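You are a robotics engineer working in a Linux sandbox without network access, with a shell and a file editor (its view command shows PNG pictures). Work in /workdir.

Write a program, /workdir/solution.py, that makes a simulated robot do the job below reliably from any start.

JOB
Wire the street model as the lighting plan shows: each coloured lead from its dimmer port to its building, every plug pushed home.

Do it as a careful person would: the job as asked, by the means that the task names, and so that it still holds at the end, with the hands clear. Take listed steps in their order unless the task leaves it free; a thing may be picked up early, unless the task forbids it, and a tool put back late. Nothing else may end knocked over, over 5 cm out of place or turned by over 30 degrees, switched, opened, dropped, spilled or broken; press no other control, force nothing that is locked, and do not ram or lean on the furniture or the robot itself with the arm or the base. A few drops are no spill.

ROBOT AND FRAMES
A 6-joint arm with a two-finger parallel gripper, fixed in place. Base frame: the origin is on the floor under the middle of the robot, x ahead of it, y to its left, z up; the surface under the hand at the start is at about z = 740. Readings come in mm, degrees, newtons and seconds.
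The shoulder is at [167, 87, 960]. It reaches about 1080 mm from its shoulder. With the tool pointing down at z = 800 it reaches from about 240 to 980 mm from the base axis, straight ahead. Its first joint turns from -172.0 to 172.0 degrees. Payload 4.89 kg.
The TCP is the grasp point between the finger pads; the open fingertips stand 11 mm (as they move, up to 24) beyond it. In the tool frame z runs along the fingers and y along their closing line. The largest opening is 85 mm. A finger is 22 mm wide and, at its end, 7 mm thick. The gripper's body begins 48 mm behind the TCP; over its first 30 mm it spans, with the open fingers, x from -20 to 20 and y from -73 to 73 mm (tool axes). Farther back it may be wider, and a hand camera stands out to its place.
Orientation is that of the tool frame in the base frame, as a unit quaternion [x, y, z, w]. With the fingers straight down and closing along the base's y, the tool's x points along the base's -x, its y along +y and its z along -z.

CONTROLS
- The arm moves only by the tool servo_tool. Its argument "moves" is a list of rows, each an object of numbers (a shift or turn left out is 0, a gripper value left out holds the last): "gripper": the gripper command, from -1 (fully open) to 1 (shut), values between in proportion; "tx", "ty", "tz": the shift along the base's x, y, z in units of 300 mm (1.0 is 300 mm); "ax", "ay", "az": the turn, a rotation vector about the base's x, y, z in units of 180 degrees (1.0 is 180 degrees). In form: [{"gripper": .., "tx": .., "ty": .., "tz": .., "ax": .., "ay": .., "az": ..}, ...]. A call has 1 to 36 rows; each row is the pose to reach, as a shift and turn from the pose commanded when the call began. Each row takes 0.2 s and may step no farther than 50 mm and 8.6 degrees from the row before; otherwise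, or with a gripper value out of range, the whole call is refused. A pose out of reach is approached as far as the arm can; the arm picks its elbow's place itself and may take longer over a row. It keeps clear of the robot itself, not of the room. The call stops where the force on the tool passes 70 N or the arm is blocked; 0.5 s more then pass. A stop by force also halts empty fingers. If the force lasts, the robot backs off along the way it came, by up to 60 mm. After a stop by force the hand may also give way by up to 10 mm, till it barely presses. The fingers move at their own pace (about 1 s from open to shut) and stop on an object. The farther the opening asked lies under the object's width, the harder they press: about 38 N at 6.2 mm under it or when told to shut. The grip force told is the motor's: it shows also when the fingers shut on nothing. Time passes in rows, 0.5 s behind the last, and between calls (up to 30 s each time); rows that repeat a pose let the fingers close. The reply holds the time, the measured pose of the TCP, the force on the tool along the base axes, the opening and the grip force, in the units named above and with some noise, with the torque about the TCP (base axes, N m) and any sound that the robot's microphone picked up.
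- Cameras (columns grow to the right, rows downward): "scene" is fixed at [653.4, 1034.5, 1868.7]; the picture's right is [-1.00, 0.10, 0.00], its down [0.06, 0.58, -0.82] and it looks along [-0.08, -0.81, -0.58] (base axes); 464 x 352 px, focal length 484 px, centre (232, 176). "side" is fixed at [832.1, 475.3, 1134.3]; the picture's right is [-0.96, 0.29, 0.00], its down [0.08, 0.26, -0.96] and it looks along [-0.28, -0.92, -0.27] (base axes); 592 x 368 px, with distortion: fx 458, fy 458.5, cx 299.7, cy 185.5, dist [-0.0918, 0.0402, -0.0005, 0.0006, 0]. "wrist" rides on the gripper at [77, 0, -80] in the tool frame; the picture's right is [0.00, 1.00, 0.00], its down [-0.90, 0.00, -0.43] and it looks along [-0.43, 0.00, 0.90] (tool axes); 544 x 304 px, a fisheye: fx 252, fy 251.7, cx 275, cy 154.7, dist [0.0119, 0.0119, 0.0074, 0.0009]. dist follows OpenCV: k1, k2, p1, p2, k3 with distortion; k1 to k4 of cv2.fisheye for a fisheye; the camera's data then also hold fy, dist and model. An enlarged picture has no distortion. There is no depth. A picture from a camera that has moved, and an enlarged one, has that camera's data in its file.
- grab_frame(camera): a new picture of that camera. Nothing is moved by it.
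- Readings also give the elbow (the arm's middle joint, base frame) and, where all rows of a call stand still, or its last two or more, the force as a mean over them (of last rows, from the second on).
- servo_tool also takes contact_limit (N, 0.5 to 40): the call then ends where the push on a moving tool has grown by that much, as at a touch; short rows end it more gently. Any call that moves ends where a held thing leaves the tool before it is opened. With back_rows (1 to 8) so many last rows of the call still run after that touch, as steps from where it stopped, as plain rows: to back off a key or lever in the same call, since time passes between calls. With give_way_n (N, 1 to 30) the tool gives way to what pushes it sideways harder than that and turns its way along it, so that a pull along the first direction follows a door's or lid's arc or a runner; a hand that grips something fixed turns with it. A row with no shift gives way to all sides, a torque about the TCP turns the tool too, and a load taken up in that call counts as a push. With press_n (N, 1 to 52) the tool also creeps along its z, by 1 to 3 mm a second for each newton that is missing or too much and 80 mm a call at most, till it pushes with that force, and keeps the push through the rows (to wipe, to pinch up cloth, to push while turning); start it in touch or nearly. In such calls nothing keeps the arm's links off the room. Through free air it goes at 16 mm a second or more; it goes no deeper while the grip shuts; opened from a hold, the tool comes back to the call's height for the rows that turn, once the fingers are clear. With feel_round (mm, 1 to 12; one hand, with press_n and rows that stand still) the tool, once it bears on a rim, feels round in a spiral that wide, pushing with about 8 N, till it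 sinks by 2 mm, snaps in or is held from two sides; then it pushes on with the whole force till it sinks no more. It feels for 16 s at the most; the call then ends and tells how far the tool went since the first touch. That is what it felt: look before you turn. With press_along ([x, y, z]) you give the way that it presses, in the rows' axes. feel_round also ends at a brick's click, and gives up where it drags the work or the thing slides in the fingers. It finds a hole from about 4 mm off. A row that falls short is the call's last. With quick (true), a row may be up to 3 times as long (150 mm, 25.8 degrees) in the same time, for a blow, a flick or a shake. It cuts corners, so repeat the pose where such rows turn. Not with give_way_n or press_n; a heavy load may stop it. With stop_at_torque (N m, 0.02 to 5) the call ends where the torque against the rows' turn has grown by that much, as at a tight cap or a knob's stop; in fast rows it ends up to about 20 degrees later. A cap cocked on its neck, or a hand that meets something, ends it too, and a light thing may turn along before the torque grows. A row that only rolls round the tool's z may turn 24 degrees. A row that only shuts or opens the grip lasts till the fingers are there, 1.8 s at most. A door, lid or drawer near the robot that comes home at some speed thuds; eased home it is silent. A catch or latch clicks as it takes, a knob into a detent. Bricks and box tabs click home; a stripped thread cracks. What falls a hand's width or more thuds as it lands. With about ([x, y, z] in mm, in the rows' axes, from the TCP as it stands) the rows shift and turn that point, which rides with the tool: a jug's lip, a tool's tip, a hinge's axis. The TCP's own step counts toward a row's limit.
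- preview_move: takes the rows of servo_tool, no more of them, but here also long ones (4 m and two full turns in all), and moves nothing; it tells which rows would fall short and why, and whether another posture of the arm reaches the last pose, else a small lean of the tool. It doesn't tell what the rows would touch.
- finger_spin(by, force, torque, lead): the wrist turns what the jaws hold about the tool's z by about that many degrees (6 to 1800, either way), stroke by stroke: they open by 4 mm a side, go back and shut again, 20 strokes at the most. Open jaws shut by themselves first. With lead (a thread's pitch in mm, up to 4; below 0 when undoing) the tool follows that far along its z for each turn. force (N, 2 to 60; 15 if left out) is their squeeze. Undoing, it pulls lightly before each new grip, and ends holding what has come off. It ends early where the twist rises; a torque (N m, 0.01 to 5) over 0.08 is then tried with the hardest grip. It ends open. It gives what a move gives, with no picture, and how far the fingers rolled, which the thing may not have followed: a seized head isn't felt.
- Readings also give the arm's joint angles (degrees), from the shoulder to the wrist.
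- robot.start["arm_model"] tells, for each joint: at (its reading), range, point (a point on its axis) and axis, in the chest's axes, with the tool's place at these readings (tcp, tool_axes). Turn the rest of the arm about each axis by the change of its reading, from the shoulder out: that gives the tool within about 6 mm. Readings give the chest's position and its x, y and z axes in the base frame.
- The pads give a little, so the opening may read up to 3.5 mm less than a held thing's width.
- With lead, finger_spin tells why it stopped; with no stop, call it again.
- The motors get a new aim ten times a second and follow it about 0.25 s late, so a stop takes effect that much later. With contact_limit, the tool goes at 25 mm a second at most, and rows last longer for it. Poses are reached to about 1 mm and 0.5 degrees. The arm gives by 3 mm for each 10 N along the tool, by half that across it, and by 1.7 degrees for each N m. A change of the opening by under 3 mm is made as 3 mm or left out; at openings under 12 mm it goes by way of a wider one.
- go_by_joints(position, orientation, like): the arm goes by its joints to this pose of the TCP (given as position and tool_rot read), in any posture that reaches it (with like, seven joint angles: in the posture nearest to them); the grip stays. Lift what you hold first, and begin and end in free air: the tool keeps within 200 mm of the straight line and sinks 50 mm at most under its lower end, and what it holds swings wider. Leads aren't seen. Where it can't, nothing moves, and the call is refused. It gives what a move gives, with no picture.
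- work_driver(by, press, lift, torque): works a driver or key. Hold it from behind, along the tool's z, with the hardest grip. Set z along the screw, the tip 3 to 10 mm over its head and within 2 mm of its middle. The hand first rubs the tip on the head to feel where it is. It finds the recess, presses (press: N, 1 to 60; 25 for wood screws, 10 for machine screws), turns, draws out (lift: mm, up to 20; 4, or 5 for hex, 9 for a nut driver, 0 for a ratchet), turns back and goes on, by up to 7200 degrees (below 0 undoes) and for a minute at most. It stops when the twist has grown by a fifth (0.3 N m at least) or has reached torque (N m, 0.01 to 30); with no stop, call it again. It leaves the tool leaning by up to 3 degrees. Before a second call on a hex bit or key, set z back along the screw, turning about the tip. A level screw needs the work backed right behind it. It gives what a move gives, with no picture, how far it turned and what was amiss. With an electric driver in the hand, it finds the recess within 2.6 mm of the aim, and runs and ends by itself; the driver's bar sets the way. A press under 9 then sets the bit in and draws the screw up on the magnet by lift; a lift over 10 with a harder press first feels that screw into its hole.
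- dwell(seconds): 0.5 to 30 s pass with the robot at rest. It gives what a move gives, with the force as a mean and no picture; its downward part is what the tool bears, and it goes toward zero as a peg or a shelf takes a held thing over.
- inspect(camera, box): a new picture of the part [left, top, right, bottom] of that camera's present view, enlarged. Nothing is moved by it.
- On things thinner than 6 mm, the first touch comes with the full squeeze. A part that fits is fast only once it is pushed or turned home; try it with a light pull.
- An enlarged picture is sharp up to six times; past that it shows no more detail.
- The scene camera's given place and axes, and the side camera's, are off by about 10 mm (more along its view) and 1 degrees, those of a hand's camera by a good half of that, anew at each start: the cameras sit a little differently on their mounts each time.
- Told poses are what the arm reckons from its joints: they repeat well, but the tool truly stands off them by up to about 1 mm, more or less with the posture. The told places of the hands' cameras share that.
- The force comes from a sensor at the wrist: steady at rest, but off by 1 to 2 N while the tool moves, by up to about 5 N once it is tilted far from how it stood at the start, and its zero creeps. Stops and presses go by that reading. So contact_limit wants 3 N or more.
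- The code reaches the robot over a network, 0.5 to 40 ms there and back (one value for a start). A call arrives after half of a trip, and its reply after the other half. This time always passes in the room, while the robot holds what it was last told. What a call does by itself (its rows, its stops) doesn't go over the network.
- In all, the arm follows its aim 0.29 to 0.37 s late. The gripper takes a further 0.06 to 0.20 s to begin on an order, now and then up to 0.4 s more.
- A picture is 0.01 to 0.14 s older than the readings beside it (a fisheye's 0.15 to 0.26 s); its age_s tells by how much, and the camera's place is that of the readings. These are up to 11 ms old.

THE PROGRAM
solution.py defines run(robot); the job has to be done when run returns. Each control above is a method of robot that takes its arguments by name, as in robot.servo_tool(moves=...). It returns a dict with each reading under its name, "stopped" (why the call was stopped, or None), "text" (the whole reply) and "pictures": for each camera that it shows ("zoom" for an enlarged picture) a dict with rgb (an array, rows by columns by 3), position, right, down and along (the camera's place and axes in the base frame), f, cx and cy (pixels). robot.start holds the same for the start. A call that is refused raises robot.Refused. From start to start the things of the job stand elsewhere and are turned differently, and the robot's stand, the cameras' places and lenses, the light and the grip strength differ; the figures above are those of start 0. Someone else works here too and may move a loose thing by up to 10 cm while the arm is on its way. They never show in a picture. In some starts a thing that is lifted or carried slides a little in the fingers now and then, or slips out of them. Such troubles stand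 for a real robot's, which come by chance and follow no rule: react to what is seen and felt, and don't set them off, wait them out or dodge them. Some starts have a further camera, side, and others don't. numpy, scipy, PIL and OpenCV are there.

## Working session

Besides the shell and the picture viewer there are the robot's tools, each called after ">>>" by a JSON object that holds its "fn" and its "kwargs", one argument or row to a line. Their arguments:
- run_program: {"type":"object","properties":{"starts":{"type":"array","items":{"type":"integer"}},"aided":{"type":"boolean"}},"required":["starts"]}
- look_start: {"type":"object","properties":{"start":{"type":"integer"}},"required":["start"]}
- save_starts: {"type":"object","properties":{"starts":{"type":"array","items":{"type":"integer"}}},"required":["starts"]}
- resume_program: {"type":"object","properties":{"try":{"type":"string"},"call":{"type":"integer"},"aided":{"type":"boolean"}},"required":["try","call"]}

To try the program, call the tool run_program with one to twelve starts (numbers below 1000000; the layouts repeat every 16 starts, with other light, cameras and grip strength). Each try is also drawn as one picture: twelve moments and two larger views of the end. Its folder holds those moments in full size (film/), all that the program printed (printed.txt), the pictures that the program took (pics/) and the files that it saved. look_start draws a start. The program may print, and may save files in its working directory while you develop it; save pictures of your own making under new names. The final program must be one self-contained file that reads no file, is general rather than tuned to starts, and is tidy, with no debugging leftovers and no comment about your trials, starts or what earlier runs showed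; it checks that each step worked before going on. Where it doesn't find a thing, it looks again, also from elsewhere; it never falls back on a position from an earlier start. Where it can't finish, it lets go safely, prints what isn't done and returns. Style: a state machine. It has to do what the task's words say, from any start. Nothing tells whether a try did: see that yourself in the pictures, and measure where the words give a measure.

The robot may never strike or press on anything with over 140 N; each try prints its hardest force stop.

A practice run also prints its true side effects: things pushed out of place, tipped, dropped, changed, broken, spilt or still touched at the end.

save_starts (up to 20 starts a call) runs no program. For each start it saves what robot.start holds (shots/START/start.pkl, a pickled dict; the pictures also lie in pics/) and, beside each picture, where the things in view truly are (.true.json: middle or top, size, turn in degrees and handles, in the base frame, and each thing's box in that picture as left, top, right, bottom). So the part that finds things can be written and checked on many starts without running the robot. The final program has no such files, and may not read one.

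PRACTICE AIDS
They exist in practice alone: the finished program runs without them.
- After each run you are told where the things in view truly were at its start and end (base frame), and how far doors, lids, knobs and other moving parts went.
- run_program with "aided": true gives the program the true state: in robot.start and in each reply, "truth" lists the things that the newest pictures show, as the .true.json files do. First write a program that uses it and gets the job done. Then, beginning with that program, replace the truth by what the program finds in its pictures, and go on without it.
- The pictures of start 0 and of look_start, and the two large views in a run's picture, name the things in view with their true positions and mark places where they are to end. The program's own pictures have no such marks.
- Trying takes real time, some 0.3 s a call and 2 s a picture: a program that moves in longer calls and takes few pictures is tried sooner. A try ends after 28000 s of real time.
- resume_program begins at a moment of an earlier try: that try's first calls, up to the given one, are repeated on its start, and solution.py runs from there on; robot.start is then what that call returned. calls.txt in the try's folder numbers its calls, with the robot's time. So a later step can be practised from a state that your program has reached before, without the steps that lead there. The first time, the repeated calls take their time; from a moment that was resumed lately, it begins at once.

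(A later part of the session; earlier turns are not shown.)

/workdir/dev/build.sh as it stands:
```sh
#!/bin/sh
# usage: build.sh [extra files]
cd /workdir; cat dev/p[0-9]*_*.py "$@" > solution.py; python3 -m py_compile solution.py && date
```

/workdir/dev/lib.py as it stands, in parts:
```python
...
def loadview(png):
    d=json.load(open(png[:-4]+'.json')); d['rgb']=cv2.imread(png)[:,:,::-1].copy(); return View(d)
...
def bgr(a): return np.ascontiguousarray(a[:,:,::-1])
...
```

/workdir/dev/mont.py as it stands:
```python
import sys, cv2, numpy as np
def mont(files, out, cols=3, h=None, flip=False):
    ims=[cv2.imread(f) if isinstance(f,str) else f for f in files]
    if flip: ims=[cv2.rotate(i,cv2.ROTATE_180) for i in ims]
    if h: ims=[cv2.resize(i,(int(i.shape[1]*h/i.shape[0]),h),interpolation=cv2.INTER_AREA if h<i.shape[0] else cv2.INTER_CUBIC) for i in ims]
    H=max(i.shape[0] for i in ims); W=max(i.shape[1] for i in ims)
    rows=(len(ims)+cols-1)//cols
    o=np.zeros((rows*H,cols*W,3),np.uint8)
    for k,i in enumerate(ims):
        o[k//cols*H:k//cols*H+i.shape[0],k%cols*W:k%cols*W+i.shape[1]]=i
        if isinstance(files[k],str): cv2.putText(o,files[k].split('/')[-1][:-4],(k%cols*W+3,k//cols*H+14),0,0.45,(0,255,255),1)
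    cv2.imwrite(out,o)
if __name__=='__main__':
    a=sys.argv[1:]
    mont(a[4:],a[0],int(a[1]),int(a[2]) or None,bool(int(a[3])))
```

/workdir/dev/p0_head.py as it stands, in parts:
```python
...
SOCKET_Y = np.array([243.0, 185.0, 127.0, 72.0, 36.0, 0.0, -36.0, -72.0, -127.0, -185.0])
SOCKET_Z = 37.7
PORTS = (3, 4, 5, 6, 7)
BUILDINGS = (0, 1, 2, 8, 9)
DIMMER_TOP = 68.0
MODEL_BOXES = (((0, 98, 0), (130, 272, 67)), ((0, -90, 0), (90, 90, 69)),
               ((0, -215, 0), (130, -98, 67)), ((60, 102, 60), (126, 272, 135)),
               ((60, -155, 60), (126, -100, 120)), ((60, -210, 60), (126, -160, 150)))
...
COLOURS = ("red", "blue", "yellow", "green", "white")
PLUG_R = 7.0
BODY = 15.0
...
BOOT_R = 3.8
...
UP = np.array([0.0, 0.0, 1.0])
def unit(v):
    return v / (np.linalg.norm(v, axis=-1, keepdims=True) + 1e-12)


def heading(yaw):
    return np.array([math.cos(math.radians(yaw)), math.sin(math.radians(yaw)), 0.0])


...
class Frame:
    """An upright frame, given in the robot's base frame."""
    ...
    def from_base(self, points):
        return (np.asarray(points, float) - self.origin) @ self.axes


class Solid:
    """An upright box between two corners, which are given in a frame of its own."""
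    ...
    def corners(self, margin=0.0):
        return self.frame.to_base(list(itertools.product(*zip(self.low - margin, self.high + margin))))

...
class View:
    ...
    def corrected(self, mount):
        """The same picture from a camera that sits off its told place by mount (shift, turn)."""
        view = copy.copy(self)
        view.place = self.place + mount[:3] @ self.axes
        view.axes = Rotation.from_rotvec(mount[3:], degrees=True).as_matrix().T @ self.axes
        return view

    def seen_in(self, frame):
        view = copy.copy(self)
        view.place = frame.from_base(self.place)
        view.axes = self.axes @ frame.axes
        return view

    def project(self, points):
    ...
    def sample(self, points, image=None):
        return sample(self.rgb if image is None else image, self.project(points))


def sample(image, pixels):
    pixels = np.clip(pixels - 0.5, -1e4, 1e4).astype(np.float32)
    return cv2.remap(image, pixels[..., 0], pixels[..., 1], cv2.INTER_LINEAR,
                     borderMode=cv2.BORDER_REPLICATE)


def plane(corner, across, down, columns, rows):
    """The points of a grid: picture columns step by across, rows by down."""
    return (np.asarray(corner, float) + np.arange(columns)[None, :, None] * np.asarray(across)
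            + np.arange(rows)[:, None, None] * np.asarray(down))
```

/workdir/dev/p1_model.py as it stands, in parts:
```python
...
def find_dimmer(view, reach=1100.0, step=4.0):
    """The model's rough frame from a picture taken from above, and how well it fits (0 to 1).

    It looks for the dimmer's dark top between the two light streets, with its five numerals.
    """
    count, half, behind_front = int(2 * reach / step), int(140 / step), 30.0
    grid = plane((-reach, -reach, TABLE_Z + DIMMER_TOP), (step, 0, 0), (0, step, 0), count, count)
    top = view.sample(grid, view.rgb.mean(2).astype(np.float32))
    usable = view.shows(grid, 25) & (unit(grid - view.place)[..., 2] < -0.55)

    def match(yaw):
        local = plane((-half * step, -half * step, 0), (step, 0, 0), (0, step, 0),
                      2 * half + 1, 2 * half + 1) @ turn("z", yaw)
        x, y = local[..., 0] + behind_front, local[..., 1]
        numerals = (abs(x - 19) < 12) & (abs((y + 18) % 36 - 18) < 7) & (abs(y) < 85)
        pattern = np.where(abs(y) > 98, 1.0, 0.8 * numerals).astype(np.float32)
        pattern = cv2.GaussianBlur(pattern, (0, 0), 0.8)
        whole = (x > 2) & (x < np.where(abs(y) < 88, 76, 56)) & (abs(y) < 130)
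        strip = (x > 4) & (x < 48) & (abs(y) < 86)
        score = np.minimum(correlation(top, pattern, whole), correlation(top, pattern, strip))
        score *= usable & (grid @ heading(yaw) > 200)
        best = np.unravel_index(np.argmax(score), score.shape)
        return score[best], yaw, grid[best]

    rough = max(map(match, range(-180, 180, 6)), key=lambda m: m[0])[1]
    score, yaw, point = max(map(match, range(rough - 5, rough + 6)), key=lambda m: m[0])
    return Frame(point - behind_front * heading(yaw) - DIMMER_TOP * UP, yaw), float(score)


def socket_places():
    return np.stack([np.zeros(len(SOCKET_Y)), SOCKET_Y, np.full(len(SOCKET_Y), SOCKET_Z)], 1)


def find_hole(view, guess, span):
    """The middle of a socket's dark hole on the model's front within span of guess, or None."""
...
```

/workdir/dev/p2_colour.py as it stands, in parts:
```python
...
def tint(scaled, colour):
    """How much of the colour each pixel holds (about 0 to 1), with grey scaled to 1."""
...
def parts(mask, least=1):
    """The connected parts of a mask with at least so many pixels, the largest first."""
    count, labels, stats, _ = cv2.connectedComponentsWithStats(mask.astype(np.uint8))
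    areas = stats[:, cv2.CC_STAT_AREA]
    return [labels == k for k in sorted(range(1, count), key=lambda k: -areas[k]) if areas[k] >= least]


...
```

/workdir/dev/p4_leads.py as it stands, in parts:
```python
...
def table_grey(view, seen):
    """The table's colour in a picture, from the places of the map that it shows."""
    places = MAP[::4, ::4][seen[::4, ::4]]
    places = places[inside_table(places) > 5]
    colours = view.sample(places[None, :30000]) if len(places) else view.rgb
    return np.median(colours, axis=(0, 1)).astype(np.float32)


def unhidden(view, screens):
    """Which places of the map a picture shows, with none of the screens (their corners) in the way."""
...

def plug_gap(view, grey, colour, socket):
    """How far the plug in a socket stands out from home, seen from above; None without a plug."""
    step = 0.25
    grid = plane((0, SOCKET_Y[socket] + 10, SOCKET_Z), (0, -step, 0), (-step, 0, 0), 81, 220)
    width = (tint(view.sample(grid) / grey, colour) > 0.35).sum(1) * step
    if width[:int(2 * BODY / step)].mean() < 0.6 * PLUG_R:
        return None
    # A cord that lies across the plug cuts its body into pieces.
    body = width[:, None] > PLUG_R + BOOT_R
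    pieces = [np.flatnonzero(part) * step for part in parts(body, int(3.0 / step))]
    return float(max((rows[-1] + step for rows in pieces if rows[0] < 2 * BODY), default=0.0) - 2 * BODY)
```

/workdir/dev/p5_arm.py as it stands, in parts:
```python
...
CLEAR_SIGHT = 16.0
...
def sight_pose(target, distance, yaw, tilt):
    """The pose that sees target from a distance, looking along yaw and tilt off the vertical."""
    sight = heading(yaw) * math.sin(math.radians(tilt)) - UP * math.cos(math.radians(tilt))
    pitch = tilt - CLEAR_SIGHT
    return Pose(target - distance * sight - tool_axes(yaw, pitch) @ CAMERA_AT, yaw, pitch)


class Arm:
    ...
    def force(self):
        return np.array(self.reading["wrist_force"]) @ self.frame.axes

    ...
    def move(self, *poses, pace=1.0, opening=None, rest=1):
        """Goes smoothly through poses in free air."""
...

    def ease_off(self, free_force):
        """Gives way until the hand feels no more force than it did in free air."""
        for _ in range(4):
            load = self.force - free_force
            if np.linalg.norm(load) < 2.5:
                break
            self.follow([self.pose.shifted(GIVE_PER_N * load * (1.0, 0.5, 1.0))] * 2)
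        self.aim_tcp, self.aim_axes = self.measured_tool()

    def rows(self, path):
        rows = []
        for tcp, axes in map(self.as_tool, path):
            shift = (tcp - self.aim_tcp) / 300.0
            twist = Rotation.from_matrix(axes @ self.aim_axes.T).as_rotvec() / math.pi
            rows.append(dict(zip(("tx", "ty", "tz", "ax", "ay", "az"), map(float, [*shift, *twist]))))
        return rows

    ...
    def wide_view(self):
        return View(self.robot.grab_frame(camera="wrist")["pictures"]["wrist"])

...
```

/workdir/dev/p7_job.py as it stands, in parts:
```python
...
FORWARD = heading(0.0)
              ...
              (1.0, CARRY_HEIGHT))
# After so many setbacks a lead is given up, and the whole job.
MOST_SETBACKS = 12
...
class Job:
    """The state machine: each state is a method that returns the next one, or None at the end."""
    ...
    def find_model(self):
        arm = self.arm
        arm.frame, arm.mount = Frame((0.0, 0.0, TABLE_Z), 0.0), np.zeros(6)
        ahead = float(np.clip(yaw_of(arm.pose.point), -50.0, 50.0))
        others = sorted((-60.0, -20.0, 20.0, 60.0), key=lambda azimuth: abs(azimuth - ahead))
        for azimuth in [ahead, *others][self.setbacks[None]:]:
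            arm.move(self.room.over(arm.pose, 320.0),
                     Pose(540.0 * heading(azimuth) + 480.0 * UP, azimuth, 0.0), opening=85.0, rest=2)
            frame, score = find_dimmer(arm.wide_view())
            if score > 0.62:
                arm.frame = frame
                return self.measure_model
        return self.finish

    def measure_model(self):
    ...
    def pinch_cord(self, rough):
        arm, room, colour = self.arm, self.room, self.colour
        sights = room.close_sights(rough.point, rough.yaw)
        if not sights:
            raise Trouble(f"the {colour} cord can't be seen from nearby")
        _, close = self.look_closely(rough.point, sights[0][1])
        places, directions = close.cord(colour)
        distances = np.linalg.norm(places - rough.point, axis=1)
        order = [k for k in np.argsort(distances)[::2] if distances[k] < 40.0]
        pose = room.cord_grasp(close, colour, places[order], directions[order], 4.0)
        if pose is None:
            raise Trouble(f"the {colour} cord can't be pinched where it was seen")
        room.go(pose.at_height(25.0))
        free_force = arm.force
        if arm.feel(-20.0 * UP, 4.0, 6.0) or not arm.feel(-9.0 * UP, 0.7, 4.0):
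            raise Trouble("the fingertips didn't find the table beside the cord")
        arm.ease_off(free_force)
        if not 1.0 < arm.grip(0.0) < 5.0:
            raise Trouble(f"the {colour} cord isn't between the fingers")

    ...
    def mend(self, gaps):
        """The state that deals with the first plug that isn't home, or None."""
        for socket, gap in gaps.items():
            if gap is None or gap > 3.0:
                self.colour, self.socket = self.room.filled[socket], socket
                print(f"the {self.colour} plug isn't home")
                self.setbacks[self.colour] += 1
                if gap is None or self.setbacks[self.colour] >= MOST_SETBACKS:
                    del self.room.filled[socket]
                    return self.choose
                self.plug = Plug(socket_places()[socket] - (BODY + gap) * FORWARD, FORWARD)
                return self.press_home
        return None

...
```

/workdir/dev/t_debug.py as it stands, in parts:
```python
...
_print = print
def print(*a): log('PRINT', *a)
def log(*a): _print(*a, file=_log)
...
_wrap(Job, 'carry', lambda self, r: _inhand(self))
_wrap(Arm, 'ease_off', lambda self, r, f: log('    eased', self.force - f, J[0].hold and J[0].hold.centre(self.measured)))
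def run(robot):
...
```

View /workdir/v/a.png

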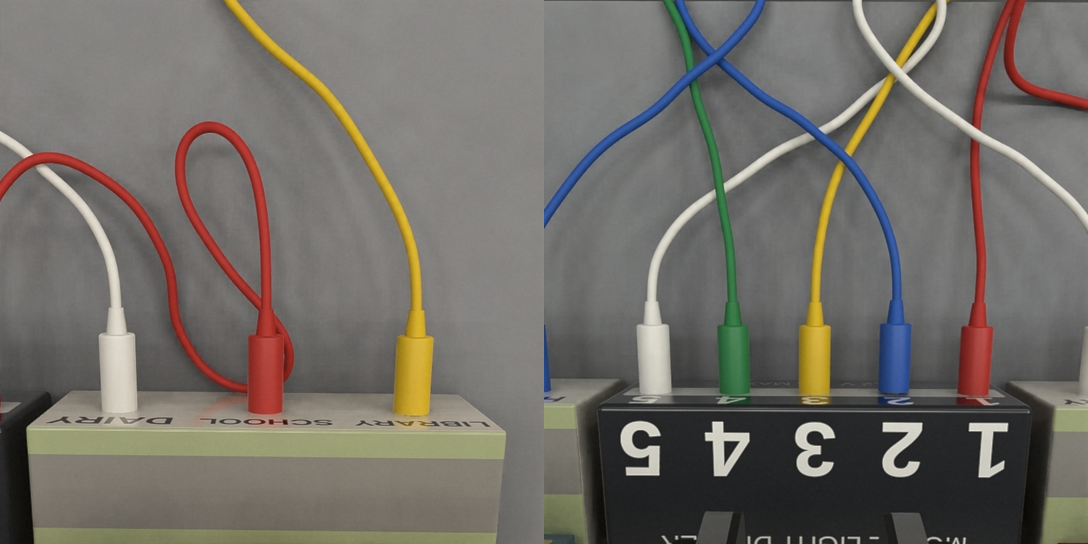

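```bash
cd /workdir && python3 - <<'P'
def sub(f, a, b):
    s = open(f).read()
    assert s.count(a) == 1, (f, a, s.count(a))
    open(f, 'w').write(s.replace(a, b))
sub('dev/p4_leads.py', """    # A cord that lies across the plug cuts its body into pieces.
    body = width[:, None] > PLUG_R + BOOT_R
    pieces = [np.flatnonzero(part) * step for part in parts(body, int(3.0 / step))]
    return float(max((rows[-1] + step for rows in pieces if rows[0] < 2 * BODY), default=0.0) - 2 * BODY)
""", """    # A cord can cut the body into pieces or seem to move one of its ends, so both ends have to agree.
    body = width[:, None] > PLUG_R + BOOT_R
    pieces = [np.flatnonzero(part) * step for part in parts(body, int(3.0 / step))]
    front = min((rows[0] for rows in pieces), default=0.0) + FRONT_OVERLAP
    rear = max((rows[-1] + step for rows in pieces if rows[0] < 2 * BODY), default=0.0)
    return float(min(front, rear - 2 * BODY))
""")
sub('dev/p4_leads.py', """def plug_gap(view""", """# Seen from above and a little behind, a plug's body hides so much of the gap in front of it.
FRONT_OVERLAP = 1.0


def plug_gap(view""")
P
cat > dev/x_gap.py <<'P'
from lib import *
import re
out=[]
for d in sorted(glob.glob('/workdir/runs/'+sys.argv[1]+'*')):
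    m=[l for l in open(d+'/log.txt') if l.startswith('  model')][-1]
    v=re.findall(r'\[(.*?)\]',m); origin=np.array(v[0].split(),float); mount=np.array(v[1].split(),float); yaw=float(re.search(r'\] (\S+) \[',m)[1])
    F=Frame(origin,yaw); line=''
    for png,group in zip(sorted(glob.glob(d+'/pics/*zoom*.png'))[-3:],(BUILDINGS[:3],PORTS,BUILDINGS[3:])):
        view=loadview(png).corrected(mount).seen_in(F)
        screens=[Solid(*b).corners(3) for b in MODEL_BOXES]
        grey=table_grey(view,unhidden(view,screens))
        col=dict(zip((3,4,5,6,7,1,8,0,9,2),COLOURS*2))
        for k in group:
            step=.25
            grid = plane((0, SOCKET_Y[k] + 10, SOCKET_Z), (0, -step, 0), (-step, 0, 0), 81, 220)
            width = (tint(view.sample(grid) / grey, col[k]) > 0.35).sum(1) * step
            pieces = [np.flatnonzero(part) * step for part in parts(width[:,None]>PLUG_R+BOOT_R, 12)]
            line+=f" {min(r[0] for r in pieces):.2f}/{max(r[-1]+step for r in pieces if r[0]<30)-30:.2f}"
    print(d.split('/')[-1],line)
P
cd dev && python3 x_gap.py '02[345]'
```

```text
023_start13  0.00/0.25 0.00/0.25 0.00/0.50 0.00/0.00 0.00/0.25 0.00/0.25 0.00/0.00 0.00/0.00 0.00/0.00 0.00/0.00
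023_start14  0.00/-0.25 0.00/0.00 0.00/-0.25 0.00/-0.50 0.00/-0.25 0.00/-0.25 0.00/-0.25 0.00/-0.25 0.00/0.00 0.00/0.00
023_start15  0.00/0.00 0.00/0.00 0.00/0.00 0.00/0.00 0.00/0.00 0.00/0.00 0.00/-0.25 0.00/0.25 0.00/0.00 0.00/0.00
023_start2  0.00/0.25 0.00/0.25 0.00/0.00 0.00/0.00 0.00/0.00 0.00/0.00 0.00/0.00 0.00/-0.25 0.00/0.50 0.00/0.25
023_start3  0.00/0.00 0.00/0.25 0.00/-0.25 0.00/0.25 0.00/0.25 0.00/0.50 0.00/0.50 0.00/0.25 0.00/0.50 0.00/0.25
023_start4  0.00/-0.25 0.00/-0.25 0.00/-0.25 0.00/-0.25 0.00/-0.25 0.00/-0.25 0.00/-0.25 0.00/-0.25 0.00/-0.25 0.00/-0.25
023_start5  0.00/0.00 0.00/0.00 0.00/0.00 0.00/0.00 0.00/0.00 0.00/-0.25 0.00/-0.25 0.00/1.00 0.00/0.25 0.00/0.50
023_start6  0.00/0.00 0.00/0.00 0.00/-0.25 0.00/0.00 0.00/0.00 0.00/0.00 0.00/0.00 0.00/0.00 0.00/-0.25 0.00/-0.25
023_start9  0.00/1.00 0.00/1.00 1.00/2.00 0.00/1.00 0.00/1.00 0.00/1.25 0.00/1.25 0.00/1.00 0.00/1.00 0.00/1.25
024_start1  0.00/0.75 0.00/0.25 0.00/0.00 0.00/0.00 0.00/0.00 0.00/0.00 0.00/0.00 0.00/0.25 0.00/0.25 0.00/0.25
024_start13  0.00/0.75 0.00/0.75 0.00/0.50 0.00/0.50 0.00/0.75 0.00/0.75 0.00/0.50 0.00/0.50 0.00/0.25 0.00/0.25
024_start4  0.00/-0.25 0.00/2.50 0.00/-0.50 0.00/-0.25 0.00/-0.25 0.00/-0.25 0.00/-0.25 0.00/-0.25 0.00/-0.50 0.00/-0.50
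024_start7  0.00/0.50 0.00/0.50 0.00/0.50 0.00/0.75 0.00/0.75 0.00/0.75 0.00/0.75 0.00/0.50 0.00/1.00 0.00/0.50
024_start8  0.00/0.50 0.00/-0.25 0.00/-0.25 0.00/0.00 0.00/0.00 0.00/0.00 0.00/0.00 0.00/0.00 0.00/0.00 0.00/0.00
025_start35  0.00/-0.25 0.00/-0.25 0.00/-0.25 0.00/0.00 0.00/1.00 0.00/0.00 0.00/-0.25 0.00/0.00 0.00/0.00 0.00/0.25
025_start36  0.00/0.25 0.00/0.25 0.00/0.00 0.00/0.25 0.00/0.50 0.00/1.00 0.00/0.25 0.00/0.25 0.00/0.25 0.00/0.00
025_start41  0.00/0.00 0.00/0.25 0.00/0.00 0.00/0.25 0.00/0.25 0.00/0.25 0.00/0.25 0.00/0.50 0.00/0.25 0.00/0.25
025_start42  0.00/-0.25 0.00/-0.25 0.00/-0.25 0.00/-0.50 0.00/-0.25 0.00/-0.25 0.00/-0.50 0.00/-0.50 0.00/-0.25 0.00/-0.50
025_start43  0.00/0.50 0.00/0.00 0.00/0.75 0.00/0.00 0.00/0.75 0.00/0.00 0.00/-0.25 0.00/-0.25 0.00/0.25 0.00/0.00
025_start44  0.00/0.25 0.00/0.00 0.00/-0.25 0.00/0.00 0.00/0.00 0.00/0.00 0.00/-0.25 0.00/-0.25 0.00/-0.50 0.00/-0.50
025_start45  0.00/-0.25 0.00/-0.25 0.00/-0.50 0.00/0.00 0.00/-0.25 0.00/-0.25 0.00/0.50 0.00/0.00 0.00/-0.25 0.00/-0.50
025_start47  0.00/1.00 0.00/0.25 0.00/0.00 0.00/0.25 0.00/0.25 0.00/0.25 0.00/0.25 0.00/0.00 0.00/0.25 0.00/0.00
```

```bash
cd /workdir && python3 - <<'P'
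def sub(f, a, b):
    s = open(f).read()
    assert s.count(a) == 1, (f, a, s.count(a))
    open(f, 'w').write(s.replace(a, b))
sub('dev/p5_arm.py', '''    def ease_off(self, free_force):
        """Gives way until the hand feels no more force than it did in free air."""
        for _ in range(4):
            load = self.force - free_force
''', '''    def settle(self, force):
        """Gives way or pushes on, until the hand feels this force."""
        for _ in range(4):
            load = self.force - force
''')
sub('dev/p7_job.py', '''        arm.ease_off(free_force)
        if not 1.0''', '''        arm.settle(free_force)
        if not 1.0''')
sub('dev/p7_job.py', '''        arm.ease_off(free_force)
        if not home''', '''        if home:
            arm.settle(free_force - SEATING_PUSH * FORWARD)
        arm.settle(free_force)
        if not home''')
sub('dev/p7_job.py', '''# After so many setbacks''', '''# A plug that has snapped in is pushed right home with this force (N), and may stand out by this much.
SEATING_PUSH = 20.0
MOST_GAP = 2.5
# After so many setbacks''')
sub('dev/p7_job.py', "gap > 3.0", "gap > MOST_GAP")
sub('dev/t_debug.py', "'ease_off'", "'settle'")
P
dev/build.sh dev/t_debug.py; grep -n "ease_off" dev/p*.py; cat runs/025_start41/log.txt | head -12 | cut -c1-250; ls runs/025_start41/pics | head -20
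```

```text
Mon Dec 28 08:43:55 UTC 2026
find_model #0 t=0 None None at [553.  90. 245.  -0.   0.] gap 85.1
PRINT measure_model: the sockets aren't where the dimmer seemed to be
find_model #4 t=14 None None at [-47.   0. 136.   0.  34.] gap 85.1
  model 53 [ 664.1 -354.8  740.2] -45.13827428295915 [ -4.9  -3.5 -11.3   0.1  -0.6  -0.3] 0.17241524361254915
read_plan #22 t=51 None None at [  -9. -160.  147.   30.   14.] gap 85.1
choose #24 t=54 None None at [  4.   0. 421.   0.  40.] gap 85.1
  survey d1 4 {'red': [([70.0, -338.0], -4), ([59.0, -381.0], -12)], 'yellow': [([110.0, -253.0], 8), ([111.0, -298.0], 0)], 'white': [([207.0, -422.0], -4), ([201.0, -466.0], -4)]}
  survey d2 4 {'blue': [([219.0, 317.0], 32), ([196.0, 354.0], 32)], 'green': [([122.0, 449.0], 4), ([124.0, 404.0], 4)]}
  hindrance red 1.0
  hindrance blue 0.0
  hindrance yellow 19.9
  hindrance green 2.0
000_scene.json
000_scene.png
000_side.json
000_side.png
000_wrist.json
000_wrist.png
002_wrist.json
002_wrist.png
005_zoom.json
005_zoom.png
007_wrist.json
007_wrist.png
010_zoom.json
010_zoom.png
012_zoom.json
012_zoom.png
015_zoom.json
015_zoom.png
017_zoom.json
017_zoom.png
```

```bash
cd /workdir/dev && python3 - <<'P'
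from lib import *
d='/workdir/runs/025_start41/pics/'
for n in ('002_wrist','007_wrist'):
    F,s=find_dimmer(loadview(d+n+'.png')); print(n,F.origin,F.yaw,s)
F,s=find_dimmer(loadview(d+'002_wrist.png'))
v=loadview(d+'005_zoom.png').seen_in(F)
img=bgr(v.rgb)
for p in socket_places():
    h=find_hole(v,p,15.0); print(p,h)
    cv2.drawMarker(img,tuple(v.project(p).astype(int)),(0,0,255),cv2.MARKER_CROSS,8)
a=cv2.imread(d+'002_wrist.png')
W=np.zeros((544,1088,3),np.uint8); W[:a.shape[0],:544]=a; W[:img.shape[0],544:544+img.shape[1]]=img
cv2.imwrite('/workdir/v/a.png',W)
P
```

```text
002_wrist [ 662.8 -330.8  740. ] -45.0 0.8324012745722678
007_wrist [ 671.2 -346.4  740. ] -46.0 0.8215097804429673
[  0.  243.   37.7] None
[  0.  185.   37.7] None
[  0.  127.   37.7] None
[ 0.  72.  37.7] None
[ 0.  36.  37.7] None
[ 0.   0.  37.7] None
[  0.  -36.   37.7] None
[  0.  -72.   37.7] None
[   0.  -127.    37.7] None
[   0.  -185.    37.7] None
```

View /workdir/v/a.png

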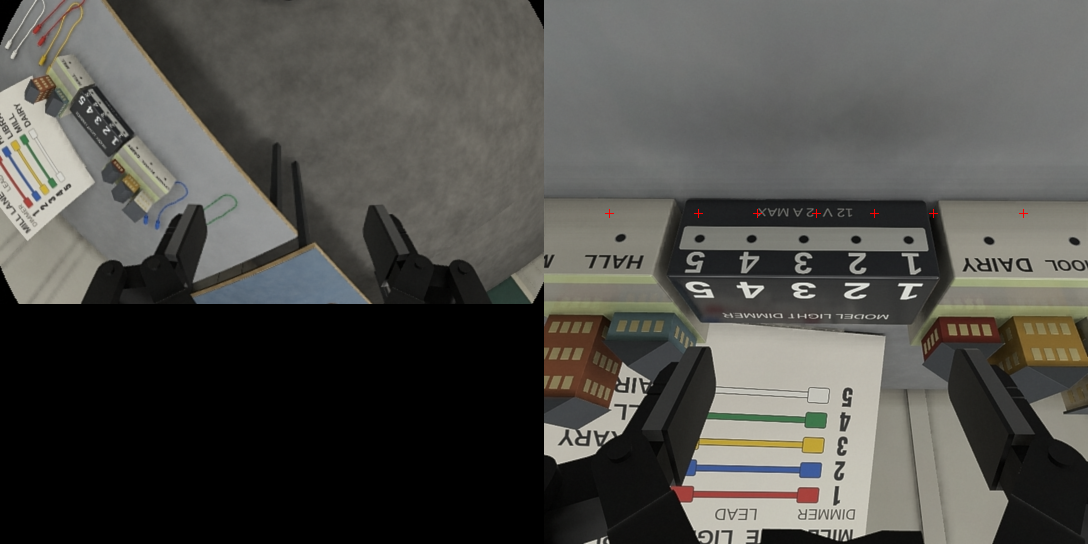

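```bash
cd /workdir/dev && python3 - <<'P'
from lib import *
import re
for d in sorted(glob.glob('/workdir/runs/02[2345]*')):
    m=[l for l in open(d+'/log.txt') if l.startswith('  model')][-1]
    v=re.findall(r'\[(.*?)\]',m); origin=np.array(v[0].split(),float); mount=np.array(v[1].split(),float); yaw=float(re.search(r'\] (\S+) \[',m)[1])
    T=Frame(origin,yaw)
    f=sorted(glob.glob(d+'/pics/*_wrist.png'))[1]
    V=loadview(f); F,s=find_dimmer(V)
    print(d.split('/')[-1],T.from_base(F.origin)[:2],round(F.yaw-yaw,1),round(s,2),'off',round(np.degrees(np.arccos(-unit(origin-V.place)[2]))),mount, m.split()[-1][:4])
P
```

```text
022_start0 [ 1.7 -1.6] 0.0 0.79 off 18 [ 1.9 -2.9 -6.6 -0.1  0.   0. ] 0.14
022_start10 [3.9 1.8] 0.0 0.82 off 27 [-2.5 -1.8 -7.6 -0.1 -0.2 -0.6] 0.16
022_start11 [2.5 6. ] -0.0 0.82 off 22 [ -4.   -0.3 -10.9  -0.1   0.1   0.2] 0.17
022_start12 [1.5 2.2] 0.1 0.85 off 35 [ 1.6 -1.5 -2.2  0.3 -0.1 -0.3] 0.22
022_start13 [-2.1  6.6] 0.0 0.8 off 25 [ -1.7   1.3 -11.4   0.   -0.   -0.2] 0.14
022_start3 [-1.2 -4.7] -0.0 0.85 off 26 [-0.7 -1.  -0.4 -0.2  0.5  0. ] 0.21
022_start4 [9.2 1.9] -1.0 0.82 off 18 [-2.2 -8.9 -8.  -0.1 -0.3 -0.4] 0.14
022_start9 [-7.4  4.7] -0.1 0.84 off 28 [-6.5 -4.6 -2.6 -0.5 -0.  -0. ] 0.50
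023_start13 [-2.1  6.6] 0.0 0.8 off 25 [ -1.8   1.2 -11.2   0.   -0.   -0.2] 0.15
023_start14 [-1.4 -4.4] -0.0 0.84 off 28 [ 3.9  1.7 -2.5 -0.4 -0.   0.1] 0.19
023_start15 [ 9.3 -7. ] 1.0 0.75 off 29 [ 1.8 -0.2 13.3  0.3  0.4 -0.2] 0.14
023_start2 [1.5 1. ] -1.1 0.79 off 20 [-2.1  0.   8.8  0.3  0.1 -0. ] 0.31
023_start3 [-1.2 -4.7] -0.0 0.85 off 26 [-0.6 -1.  -0.4 -0.2  0.5  0.1] 0.22
023_start4 [9.3 1.9] -1.0 0.81 off 18 [-2.2 -9.  -8.  -0.1 -0.3 -0.5] 0.17
023_start5 [ 3.4 -0. ] -0.0 0.79 off 35 [ 2.9 -0.  -6.5 -0.3  0.1  0.4] 0.15
023_start6 [12.1  6.4] -0.0 0.81 off 24 [ 2.3 -7.3  2.1  0.4 -0.8  0.2] 0.18
023_start9 [-7.2  4.7] -0.1 0.83 off 28 [-6.5 -4.8 -2.6 -0.5 -0.  -0. ] 0.45
024_start1 [ 8.6 -4.8] -0.0 0.83 off 39 [ 0.5 -6.6  6.2 -0.2  0.3  0. ] 0.22
024_start13 [-7.9  6.7] 0.0 0.79 off 25 [ -1.8   1.4 -11.3   0.1  -0.   -0.2] 0.13
024_start4 [9.3 1.9] -0.9 0.82 off 18 [-2.2 -8.8 -8.  -0.1 -0.3 -0.4] 0.15
024_start7 [ 4.5 -2.8] -0.0 0.85 off 30 [  4.8  -3.5 -12.4  -0.    0.4  -0.1] 0.22
024_start8 [ 1.2 -4.7] -0.1 0.83 off 27 [ 4.6  3.9  0.9  0.5  0.1 -0.1] 0.12
025_start35 [-5.4 -3.6] -1.0 0.82 off 29 [-1.1  3.1  6.   0.  -0.1 -0.3] 0.18
025_start36 [-1.3 -9.7] -1.0 0.78 off 18 [ 3.3  2.8 -1.6  0.2  0.4 -0.2] 0.14
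025_start41 [-17.9  16. ] 0.1 0.83 off 39 [ -4.9  -3.5 -11.3   0.1  -0.6  -0.3] 0.17
025_start42 [-0.7  3. ] -0.0 0.87 off 26 [-0.2  0.7 -0.9  0.1 -0.2 -0. ] 0.14
025_start43 [1.3 9.7] -0.0 0.83 off 32 [-7.1 -7.7  0.4 -0.2 -0.2  0.2] 0.15
025_start44 [-1.7 -1.6] -1.0 0.81 off 25 [-2.7  0.   7.1 -0.2  0.1 -0.7] 0.17
025_start45 [ 1.  -6.4] -0.0 0.86 off 21 [ 1.3 -1.8 -3.4 -0.1  0.4 -0.2] 0.18
025_start47 [14.2 -2.4] 1.9 0.78 off 28 [ 6.6 -8.9 11.9  0.1 -0.3  0.7] 0.20
```

```bash
cd /workdir && python3 - <<'P'
def sub(f, a, b):
    s = open(f).read()
    assert s.count(a) == 1, (f, a, s.count(a))
    open(f, 'w').write(s.replace(a, b))
sub('dev/p7_job.py', '''            frame, score = find_dimmer(arm.wide_view())
            if score > 0.62:
                arm.frame = frame
                return self.measure_model
        return self.finish
''', '''            frame = find_dimmer(arm.wide_view())
            if frame:
                # From straight above, its place depends least on how the camera sits.
                arm.frame = frame
                arm.move(sight_pose(DIMMER_TOP * UP, 480.0, 0.0, CLEAR_SIGHT), rest=2)
                arm.frame = find_dimmer(arm.wide_view()) or frame
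                return self.measure_model
        return self.finish
''')
sub('dev/p1_model.py', '''    """The model's rough frame from a picture taken from above, and how well it fits (0 to 1).
''', '''    """The model's rough frame from a picture taken from above, or None.
''')
sub('dev/p1_model.py', '''    return Frame(point - behind_front * heading(yaw) - DIMMER_TOP * UP, yaw), float(score)
''', '''    return Frame(point - behind_front * heading(yaw) - DIMMER_TOP * UP, yaw) if score > 0.62 else None
''')
P
cat > dev/t_first.py <<'P'
_rough = []
_fd = find_dimmer
def find_dimmer(view):
    f = _fd(view); _rough.append(f); return f
def choose(self):
    F = self.arm.frame
    _print('rough', [f and (F.from_base(f.origin)[:2].round().tolist(), round(f.yaw - F.yaw)) for f in _rough], 'plan ok', self.wiring == dict(zip(COLOURS, zip(PORTS, (1, 8, 0, 9, 2)))))
    return None
Job.choose = choose
P
dev/build.sh dev/t_debug.py dev/t_first.py
```

```text
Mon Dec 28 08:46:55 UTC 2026
```

>>> {"fn": "run_program", "kwargs": {
  "starts": [41,47,6,57,73,49,53,60],
  "aided": true
}}

```text
start 41: the program ran to its end; ended at 47 s after 22 calls; force stops 0; side effects: none; picture: runs/026_start41/film.png
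truly, at the start (base frame, mm): red model lead middle [385.0, -545.0, 744.0]; red plug middle [473.0, -641.0, 747.0], turned -141.0 degrees; red plug middle [436.0, -662.0, 747.0], turned -147.0 degrees; blue model lead middle [938.0, -199.0, 743.0]; blue plug middle [1040.0, -283.0, 747.0], turned -103.0 degrees; yellow model lead middle [449.0, -543.0, 743.0]; yellow plug middle [561.0, -609.0, 747.0], turned -128.0 degrees; yellow plug middle [531.0, -640.0, 747.0], turned -134.0 degrees; green model lead middle [955.0, -49.0, 743.0]; green plug middle [1064.0, -119.0, 747.0], turned -133.0 degrees; green plug middle [1034.0, -152.0, 747.0], turned -133.0 degrees; white model lead middle [413.0, -712.0, 743.0]; white plug middle [510.0, -796.0, 747.0], turned -141.0 degrees; white plug middle [476.0, -824.0, 747.0], turned -141.0 degrees
truly, at the end (base frame, mm): red model lead middle [385.0, -545.0, 744.0]; red plug middle [473.0, -641.0, 747.0], turned -141.0 degrees; red plug middle [436.0, -662.0, 747.0], turned -147.0 degrees; blue model lead middle [938.0, -199.0, 743.0]; blue plug middle [1040.0, -283.0, 747.0], turned -103.0 degrees; yellow model lead middle [449.0, -543.0, 743.0]; yellow plug middle [561.0, -609.0, 747.0], turned -128.0 degrees; yellow plug middle [531.0, -640.0, 747.0], turned -134.0 degrees; green model lead middle [955.0, -49.0, 743.0]; green plug middle [1064.0, -119.0, 747.0], turned -133.0 degrees; green plug middle [1034.0, -152.0, 747.0], turned -133.0 degrees; white model lead middle [413.0, -712.0, 743.0]; white plug middle [510.0, -796.0, 747.0], turned -141.0 degrees; white plug middle [476.0, -824.0, 747.0], turned -141.0 degrees
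rough [([-18.0, 16.0], 0), ([5.0, 10.0], 0)] plan ok True
filled 0 {} cpu 10

start 47: the program ran to its end; ended at 45 s after 22 calls; force stops 0; side effects: none; picture: runs/026_start47/film.png
truly, at the start (base frame, mm): red model lead middle [318.0, -715.0, 744.0]; red plug middle [411.0, -804.0, 747.0], turned -138.0 degrees; red plug middle [377.0, -829.0, 747.0], turned -144.0 degrees; blue model lead middle [813.0, -193.0, 743.0]; blue plug middle [882.0, -301.0, 747.0], turned -157.0 degrees; blue plug middle [842.0, -318.0, 747.0], turned -157.0 degrees; yellow model lead middle [369.0, -692.0, 744.0]; yellow plug middle [487.0, -718.0, 747.0], turned -114.0 degrees; yellow plug middle [481.0, -770.0, 747.0], turned -121.0 degrees; green model lead middle [859.0, -68.0, 743.0]; green plug middle [936.0, -171.0, 747.0], turned -153.0 degrees; green plug middle [897.0, -191.0, 747.0], turned -153.0 degrees; white model lead middle [204.0, -784.0, 743.0]; white plug middle [322.0, -836.0, 747.0], turned -123.0 degrees; white plug middle [298.0, -872.0, 747.0], turned -123.0 degrees
truly, at the end (base frame, mm): red model lead middle [318.0, -715.0, 744.0]; red plug middle [411.0, -804.0, 747.0], turned -138.0 degrees; red plug middle [377.0, -829.0, 747.0], turned -144.0 degrees; blue model lead middle [813.0, -193.0, 743.0]; blue plug middle [882.0, -301.0, 747.0], turned -157.0 degrees; blue plug middle [842.0, -318.0, 747.0], turned -157.0 degrees; yellow model lead middle [369.0, -692.0, 744.0]; yellow plug middle [487.0, -718.0, 747.0], turned -114.0 degrees; yellow plug middle [481.0, -770.0, 747.0], turned -121.0 degrees; green model lead middle [859.0, -68.0, 743.0]; green plug middle [936.0, -171.0, 747.0], turned -153.0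 degrees; green plug middle [897.0, -191.0, 747.0], turned -153.0 degrees; white model lead middle [204.0, -784.0, 743.0]; white plug middle [322.0, -836.0, 747.0], turned -123.0 degrees; white plug middle [298.0, -872.0, 747.0], turned -123.0 degrees
rough [([14.0, -2.0], 2), ([8.0, -7.0], 1)] plan ok True
filled 0 {} cpu 10

start 6: the program ran to its end; ended at 45 s after 22 calls; force stops 0; side effects: none; picture: runs/026_start6/film.png
truly, at the start (base frame, mm): red model lead middle [248.0, -620.0, 743.0]; red plug middle [328.0, -721.0, 747.0], turned -151.0 degrees; red plug middle [290.0, -742.0, 747.0], turned -151.0 degrees; blue model lead middle [786.0, -253.0, 743.0]; blue plug middle [903.0, -306.0, 747.0], turned -123.0 degrees; blue plug middle [879.0, -343.0, 747.0], turned -123.0 degrees; yellow model lead middle [355.0, -676.0, 743.0]; yellow plug middle [462.0, -738.0, 747.0], turned -119.0 degrees; yellow plug middle [441.0, -777.0, 747.0], turned -119.0 degrees; green model lead middle [814.0, -120.0, 743.0]; green plug middle [940.0, -148.0, 747.0], turned -112.0 degrees; green plug middle [924.0, -189.0, 747.0], turned -112.0 degrees; white model lead middle [306.0, -796.0, 743.0]; white plug middle [379.0, -902.0, 747.0], turned -155.0 degrees; white plug middle [339.0, -920.0, 747.0], turned -155.0 degrees; lighting plan middle [782.0, -639.0, 872.0], turned -129.0 degrees
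truly, at the end (base frame, mm): red model lead middle [248.0, -620.0, 743.0]; red plug middle [328.0, -721.0, 747.0], turned -151.0 degrees; red plug middle [290.0, -742.0, 747.0], turned -151.0 degrees; blue model lead middle [786.0, -253.0, 743.0]; blue plug middle [903.0, -306.0, 747.0], turned -123.0 degrees; blue plug middle [879.0, -343.0, 747.0], turned -123.0 degrees; yellow model lead middle [355.0, -676.0, 743.0]; yellow plug middle [462.0, -738.0, 747.0], turned -119.0 degrees; yellow plug middle [441.0, -777.0, 747.0], turned -119.0 degrees; green model lead middle [814.0, -120.0, 743.0]; green plug middle [940.0, -148.0, 747.0], turned -112.0 degrees; green plug middle [924.0, -189.0, 747.0], turned -112.0 degrees; white model lead middle [306.0, -796.0, 743.0]; white plug middle [379.0, -902.0, 747.0], turned -155.0 degrees; white plug middle [339.0, -920.0, 747.0], turned -155.0 degrees
rough [([12.0, 7.0], 0), ([9.0, 4.0], 0)] plan ok True
filled 0 {} cpu 10

start 57: the program ran to its end; ended at 47 s after 22 calls; force stops 0; side effects: none; picture: runs/026_start57/film.png
truly, at the start (base frame, mm): red model lead middle [385.0, -545.0, 744.0]; red plug middle [473.0, -641.0, 747.0], turned -141.0 degrees; red plug middle [436.0, -662.0, 747.0], turned -147.0 degrees; blue model lead middle [938.0, -199.0, 743.0]; blue plug middle [1050.0, -240.0, 747.0], turned -103.0 degrees; blue plug middle [1040.0, -283.0, 747.0], turned -103.0 degrees; yellow model lead middle [449.0, -543.0, 743.0]; yellow plug middle [561.0, -609.0, 747.0], turned -128.0 degrees; yellow plug middle [531.0, -640.0, 747.0], turned -134.0 degrees; green model lead middle [955.0, -49.0, 743.0]; green plug middle [1064.0, -119.0, 747.0], turned -133.0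 degrees; green plug middle [1034.0, -152.0, 747.0], turned -133.0 degrees; white model lead middle [413.0, -712.0, 743.0]; white plug middle [510.0, -796.0, 747.0], turned -141.0 degrees; white plug middle [476.0, -824.0, 747.0], turned -141.0 degrees
truly, at the end (base frame, mm): red model lead middle [385.0, -545.0, 744.0]; red plug middle [473.0, -641.0, 747.0], turned -141.0 degrees; red plug middle [436.0, -662.0, 747.0], turned -147.0 degrees; blue model lead middle [938.0, -199.0, 743.0]; blue plug middle [1040.0, -283.0, 747.0], turned -103.0 degrees; yellow model lead middle [449.0, -543.0, 743.0]; yellow plug middle [561.0, -609.0, 747.0], turned -128.0 degrees; yellow plug middle [531.0, -640.0, 747.0], turned -134.0 degrees; green model lead middle [955.0, -49.0, 743.0]; green plug middle [1064.0, -119.0, 747.0], turned -133.0 degrees; green plug middle [1034.0, -152.0, 747.0], turned -133.0 degrees; white model lead middle [413.0, -712.0, 743.0]; white plug middle [510.0, -796.0, 747.0], turned -141.0 degrees; white plug middle [476.0, -824.0, 747.0], turned -141.0 degrees
rough [([-2.0, -23.0], 0), ([1.0, -9.0], 0)] plan ok True
filled 0 {} cpu 10

start 73: the program ran to its end; ended at 45 s after 22 calls; force stops 0; side effects: none; picture: runs/026_start73/film.png
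truly, at the start (base frame, mm): red model lead middle [385.0, -545.0, 744.0]; red plug middle [473.0, -641.0, 747.0], turned -141.0 degrees; red plug middle [436.0, -662.0, 747.0], turned -147.0 degrees; blue model lead middle [938.0, -199.0, 743.0]; blue plug middle [1050.0, -240.0, 747.0], turned -103.0 degrees; blue plug middle [1040.0, -283.0, 747.0], turned -103.0 degrees; yellow model lead middle [449.0, -543.0, 743.0]; yellow plug middle [561.0, -609.0, 747.0], turned -128.0 degrees; yellow plug middle [531.0, -640.0, 747.0], turned -134.0 degrees; green model lead middle [955.0, -49.0, 743.0]; green plug middle [1064.0, -119.0, 747.0], turned -133.0 degrees; green plug middle [1034.0, -152.0, 747.0], turned -133.0 degrees; white model lead middle [413.0, -712.0, 743.0]; white plug middle [510.0, -796.0, 747.0], turned -141.0 degrees; white plug middle [476.0, -824.0, 747.0], turned -141.0 degrees
truly, at the end (base frame, mm): red model lead middle [385.0, -545.0, 744.0]; red plug middle [473.0, -641.0, 747.0], turned -141.0 degrees; red plug middle [436.0, -662.0, 747.0], turned -147.0 degrees; blue model lead middle [938.0, -199.0, 743.0]; blue plug middle [1050.0, -240.0, 747.0], turned -103.0 degrees; blue plug middle [1040.0, -283.0, 747.0], turned -103.0 degrees; yellow model lead middle [449.0, -543.0, 743.0]; yellow plug middle [561.0, -609.0, 747.0], turned -128.0 degrees; yellow plug middle [531.0, -640.0, 747.0], turned -134.0 degrees; green model lead middle [955.0, -49.0, 743.0]; green plug middle [1064.0, -119.0, 747.0], turned -133.0 degrees; green plug middle [1034.0, -152.0, 747.0], turned -133.0 degrees; white model lead middle [413.0, -712.0, 743.0]; white plug middle [510.0, -796.0, 747.0], turned -141.0 degrees; white plug middle [476.0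, -824.0, 747.0], turned -141.0 degrees
rough [([4.0, -0.0], 0), ([-1.0, -1.0], 1)] plan ok True
filled 0 {} cpu 10

start 49: the program ran to its end; ended at 47 s after 22 calls; force stops 0; side effects: none; picture: runs/026_start49/film.png
truly, at the start (base frame, mm): red model lead middle [387.0, -775.0, 746.0]; red plug middle [516.0, -775.0, 747.0], turned -104.0 degrees; red plug middle [506.0, -818.0, 747.0], turned -104.0 degrees; blue model lead middle [798.0, -137.0, 743.0]; blue plug middle [916.0, -188.0, 747.0], turned -124.0 degrees; blue plug middle [892.0, -225.0, 747.0], turned -124.0 degrees; yellow model lead middle [430.0, -451.0, 743.0]; yellow plug middle [480.0, -570.0, 747.0], turned -167.0 degrees; yellow plug middle [437.0, -580.0, 747.0], turned -167.0 degrees; green model lead middle [936.0, -76.0, 743.0]; green plug middle [1049.0, -139.0, 747.0], turned -129.0 degrees; green plug middle [1021.0, -173.0, 747.0], turned -129.0 degrees; white model lead middle [303.0, -596.0, 743.0]; white plug middle [360.0, -712.0, 747.0], turned -164.0 degrees; white plug middle [318.0, -724.0, 747.0], turned -164.0 degrees
truly, at the end (base frame, mm): red model lead middle [387.0, -775.0, 746.0]; red plug middle [516.0, -775.0, 747.0], turned -104.0 degrees; red plug middle [506.0, -818.0, 747.0], turned -104.0 degrees; blue model lead middle [798.0, -137.0, 743.0]; blue plug middle [916.0, -188.0, 747.0], turned -124.0 degrees; blue plug middle [892.0, -225.0, 747.0], turned -124.0 degrees; yellow model lead middle [430.0, -451.0, 743.0]; yellow plug middle [480.0, -570.0, 747.0], turned -167.0 degrees; yellow plug middle [437.0, -580.0, 747.0], turned -167.0 degrees; green model lead middle [936.0, -76.0, 743.0]; green plug middle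 [1049.0, -139.0, 747.0], turned -129.0 degrees; green plug middle [1021.0, -173.0, 747.0], turned -129.0 degrees; white model lead middle [303.0, -596.0, 743.0]; white plug middle [360.0, -712.0, 747.0], turned -164.0 degrees; white plug middle [318.0, -724.0, 747.0], turned -164.0 degrees
rough [([9.0, 12.0], 0), ([6.0, 9.0], 0)] plan ok True
filled 0 {} cpu 10

start 53: the program ran to its end; ended at 45 s after 22 calls; force stops 0; side effects: none; picture: runs/026_start53/film.png
truly, at the start (base frame, mm): red model lead middle [318.0, -732.0, 743.0]; red plug middle [426.0, -802.0, 747.0], turned -132.0 degrees; red plug middle [397.0, -834.0, 747.0], turned -132.0 degrees; blue model lead middle [691.0, -181.0, 743.0]; blue plug middle [800.0, -238.0, 747.0], turned -116.0 degrees; blue plug middle [781.0, -278.0, 747.0], turned -116.0 degrees; yellow model lead middle [326.0, -560.0, 743.0]; yellow plug middle [424.0, -647.0, 747.0], turned -148.0 degrees; yellow plug middle [387.0, -670.0, 747.0], turned -148.0 degrees; green model lead middle [812.0, -177.0, 743.0]; green plug middle [891.0, -275.0, 747.0], turned -143.0 degrees; green plug middle [856.0, -301.0, 747.0], turned -143.0 degrees; white model lead middle [158.0, -736.0, 743.0]; white plug middle [279.0, -781.0, 747.0], turned -120.0 degrees; white plug middle [257.0, -819.0, 747.0], turned -120.0 degrees
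truly, at the end (base frame, mm): red model lead middle [318.0, -732.0, 743.0]; red plug middle [426.0, -802.0, 747.0], turned -132.0 degrees; red plug middle [397.0, -834.0, 747.0], turned -132.0 degrees; blue model lead middle [691.0, -181.0, 743.0]; blue plug middle [800.0, -238.0, 747.0], turned -116.0 degrees; blue plug middle [781.0, -278.0, 747.0], turned -116.0 degrees; yellow model lead middle [326.0, -560.0, 743.0]; yellow plug middle [424.0, -647.0, 747.0], turned -148.0 degrees; yellow plug middle [387.0, -670.0, 747.0], turned -148.0 degrees; green model lead middle [812.0, -177.0, 743.0]; green plug middle [891.0, -275.0, 747.0], turned -143.0 degrees; green plug middle [856.0, -301.0, 747.0], turned -143.0 degrees; white model lead middle [158.0, -736.0, 743.0]; white plug middle [279.0, -781.0, 747.0], turned -120.0 degrees; white plug middle [257.0, -819.0, 747.0], turned -120.0 degrees
rough [([0.0, -8.0], 1), ([-3.0, -5.0], 1)] plan ok True
filled 0 {} cpu 10

start 60: the program ran to its end; ended at 44 s after 22 calls; force stops 0; side effects: none; picture: runs/026_start60/film.png
truly, at the start (base frame, mm): red model lead middle [456.0, -750.0, 744.0]; red plug middle [581.0, -789.0, 747.0], turned -124.0 degrees; red plug middle [557.0, -825.0, 747.0], turned -124.0 degrees; blue model lead middle [838.0, -239.0, 743.0]; yellow model lead middle [413.0, -575.0, 743.0]; yellow plug middle [490.0, -680.0, 747.0], turned -158.0 degrees; yellow plug middle [449.0, -697.0, 747.0], turned -158.0 degrees; green model lead middle [835.0, -108.0, 743.0]; green plug middle [955.0, -154.0, 747.0], turned -121.0 degrees; green plug middle [933.0, -192.0, 747.0], turned -121.0 degrees; white model lead middle [365.0, -783.0, 743.0]; white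 plug middle [494.0, -780.0, 747.0], turned -99.0 degrees; white plug middle [487.0, -824.0, 747.0], turned -99.0 degrees
truly, at the end (base frame, mm): red model lead middle [456.0, -750.0, 744.0]; red plug middle [581.0, -789.0, 747.0], turned -124.0 degrees; red plug middle [557.0, -825.0, 747.0], turned -124.0 degrees; blue model lead middle [838.0, -239.0, 743.0]; blue plug middle [909.0, -350.0, 747.0], turned -119.0 degrees; yellow model lead middle [413.0, -575.0, 743.0]; yellow plug middle [490.0, -680.0, 747.0], turned -158.0 degrees; yellow plug middle [449.0, -697.0, 747.0], turned -158.0 degrees; green model lead middle [835.0, -108.0, 743.0]; green plug middle [955.0, -154.0, 747.0], turned -121.0 degrees; green plug middle [933.0, -192.0, 747.0], turned -121.0 degrees; white model lead middle [365.0, -783.0, 743.0]; white plug middle [494.0, -780.0, 747.0], turned -99.0 degrees; white plug middle [487.0, -824.0, 747.0], turned -99.0 degrees
rough [([-1.0, 1.0], 1), ([-1.0, 2.0], -1)] plan ok True
filled 0 {} cpu 10
```

```bash
cd /workdir && dev/build.sh dev/t_debug.py
```

```text
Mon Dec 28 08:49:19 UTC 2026
```

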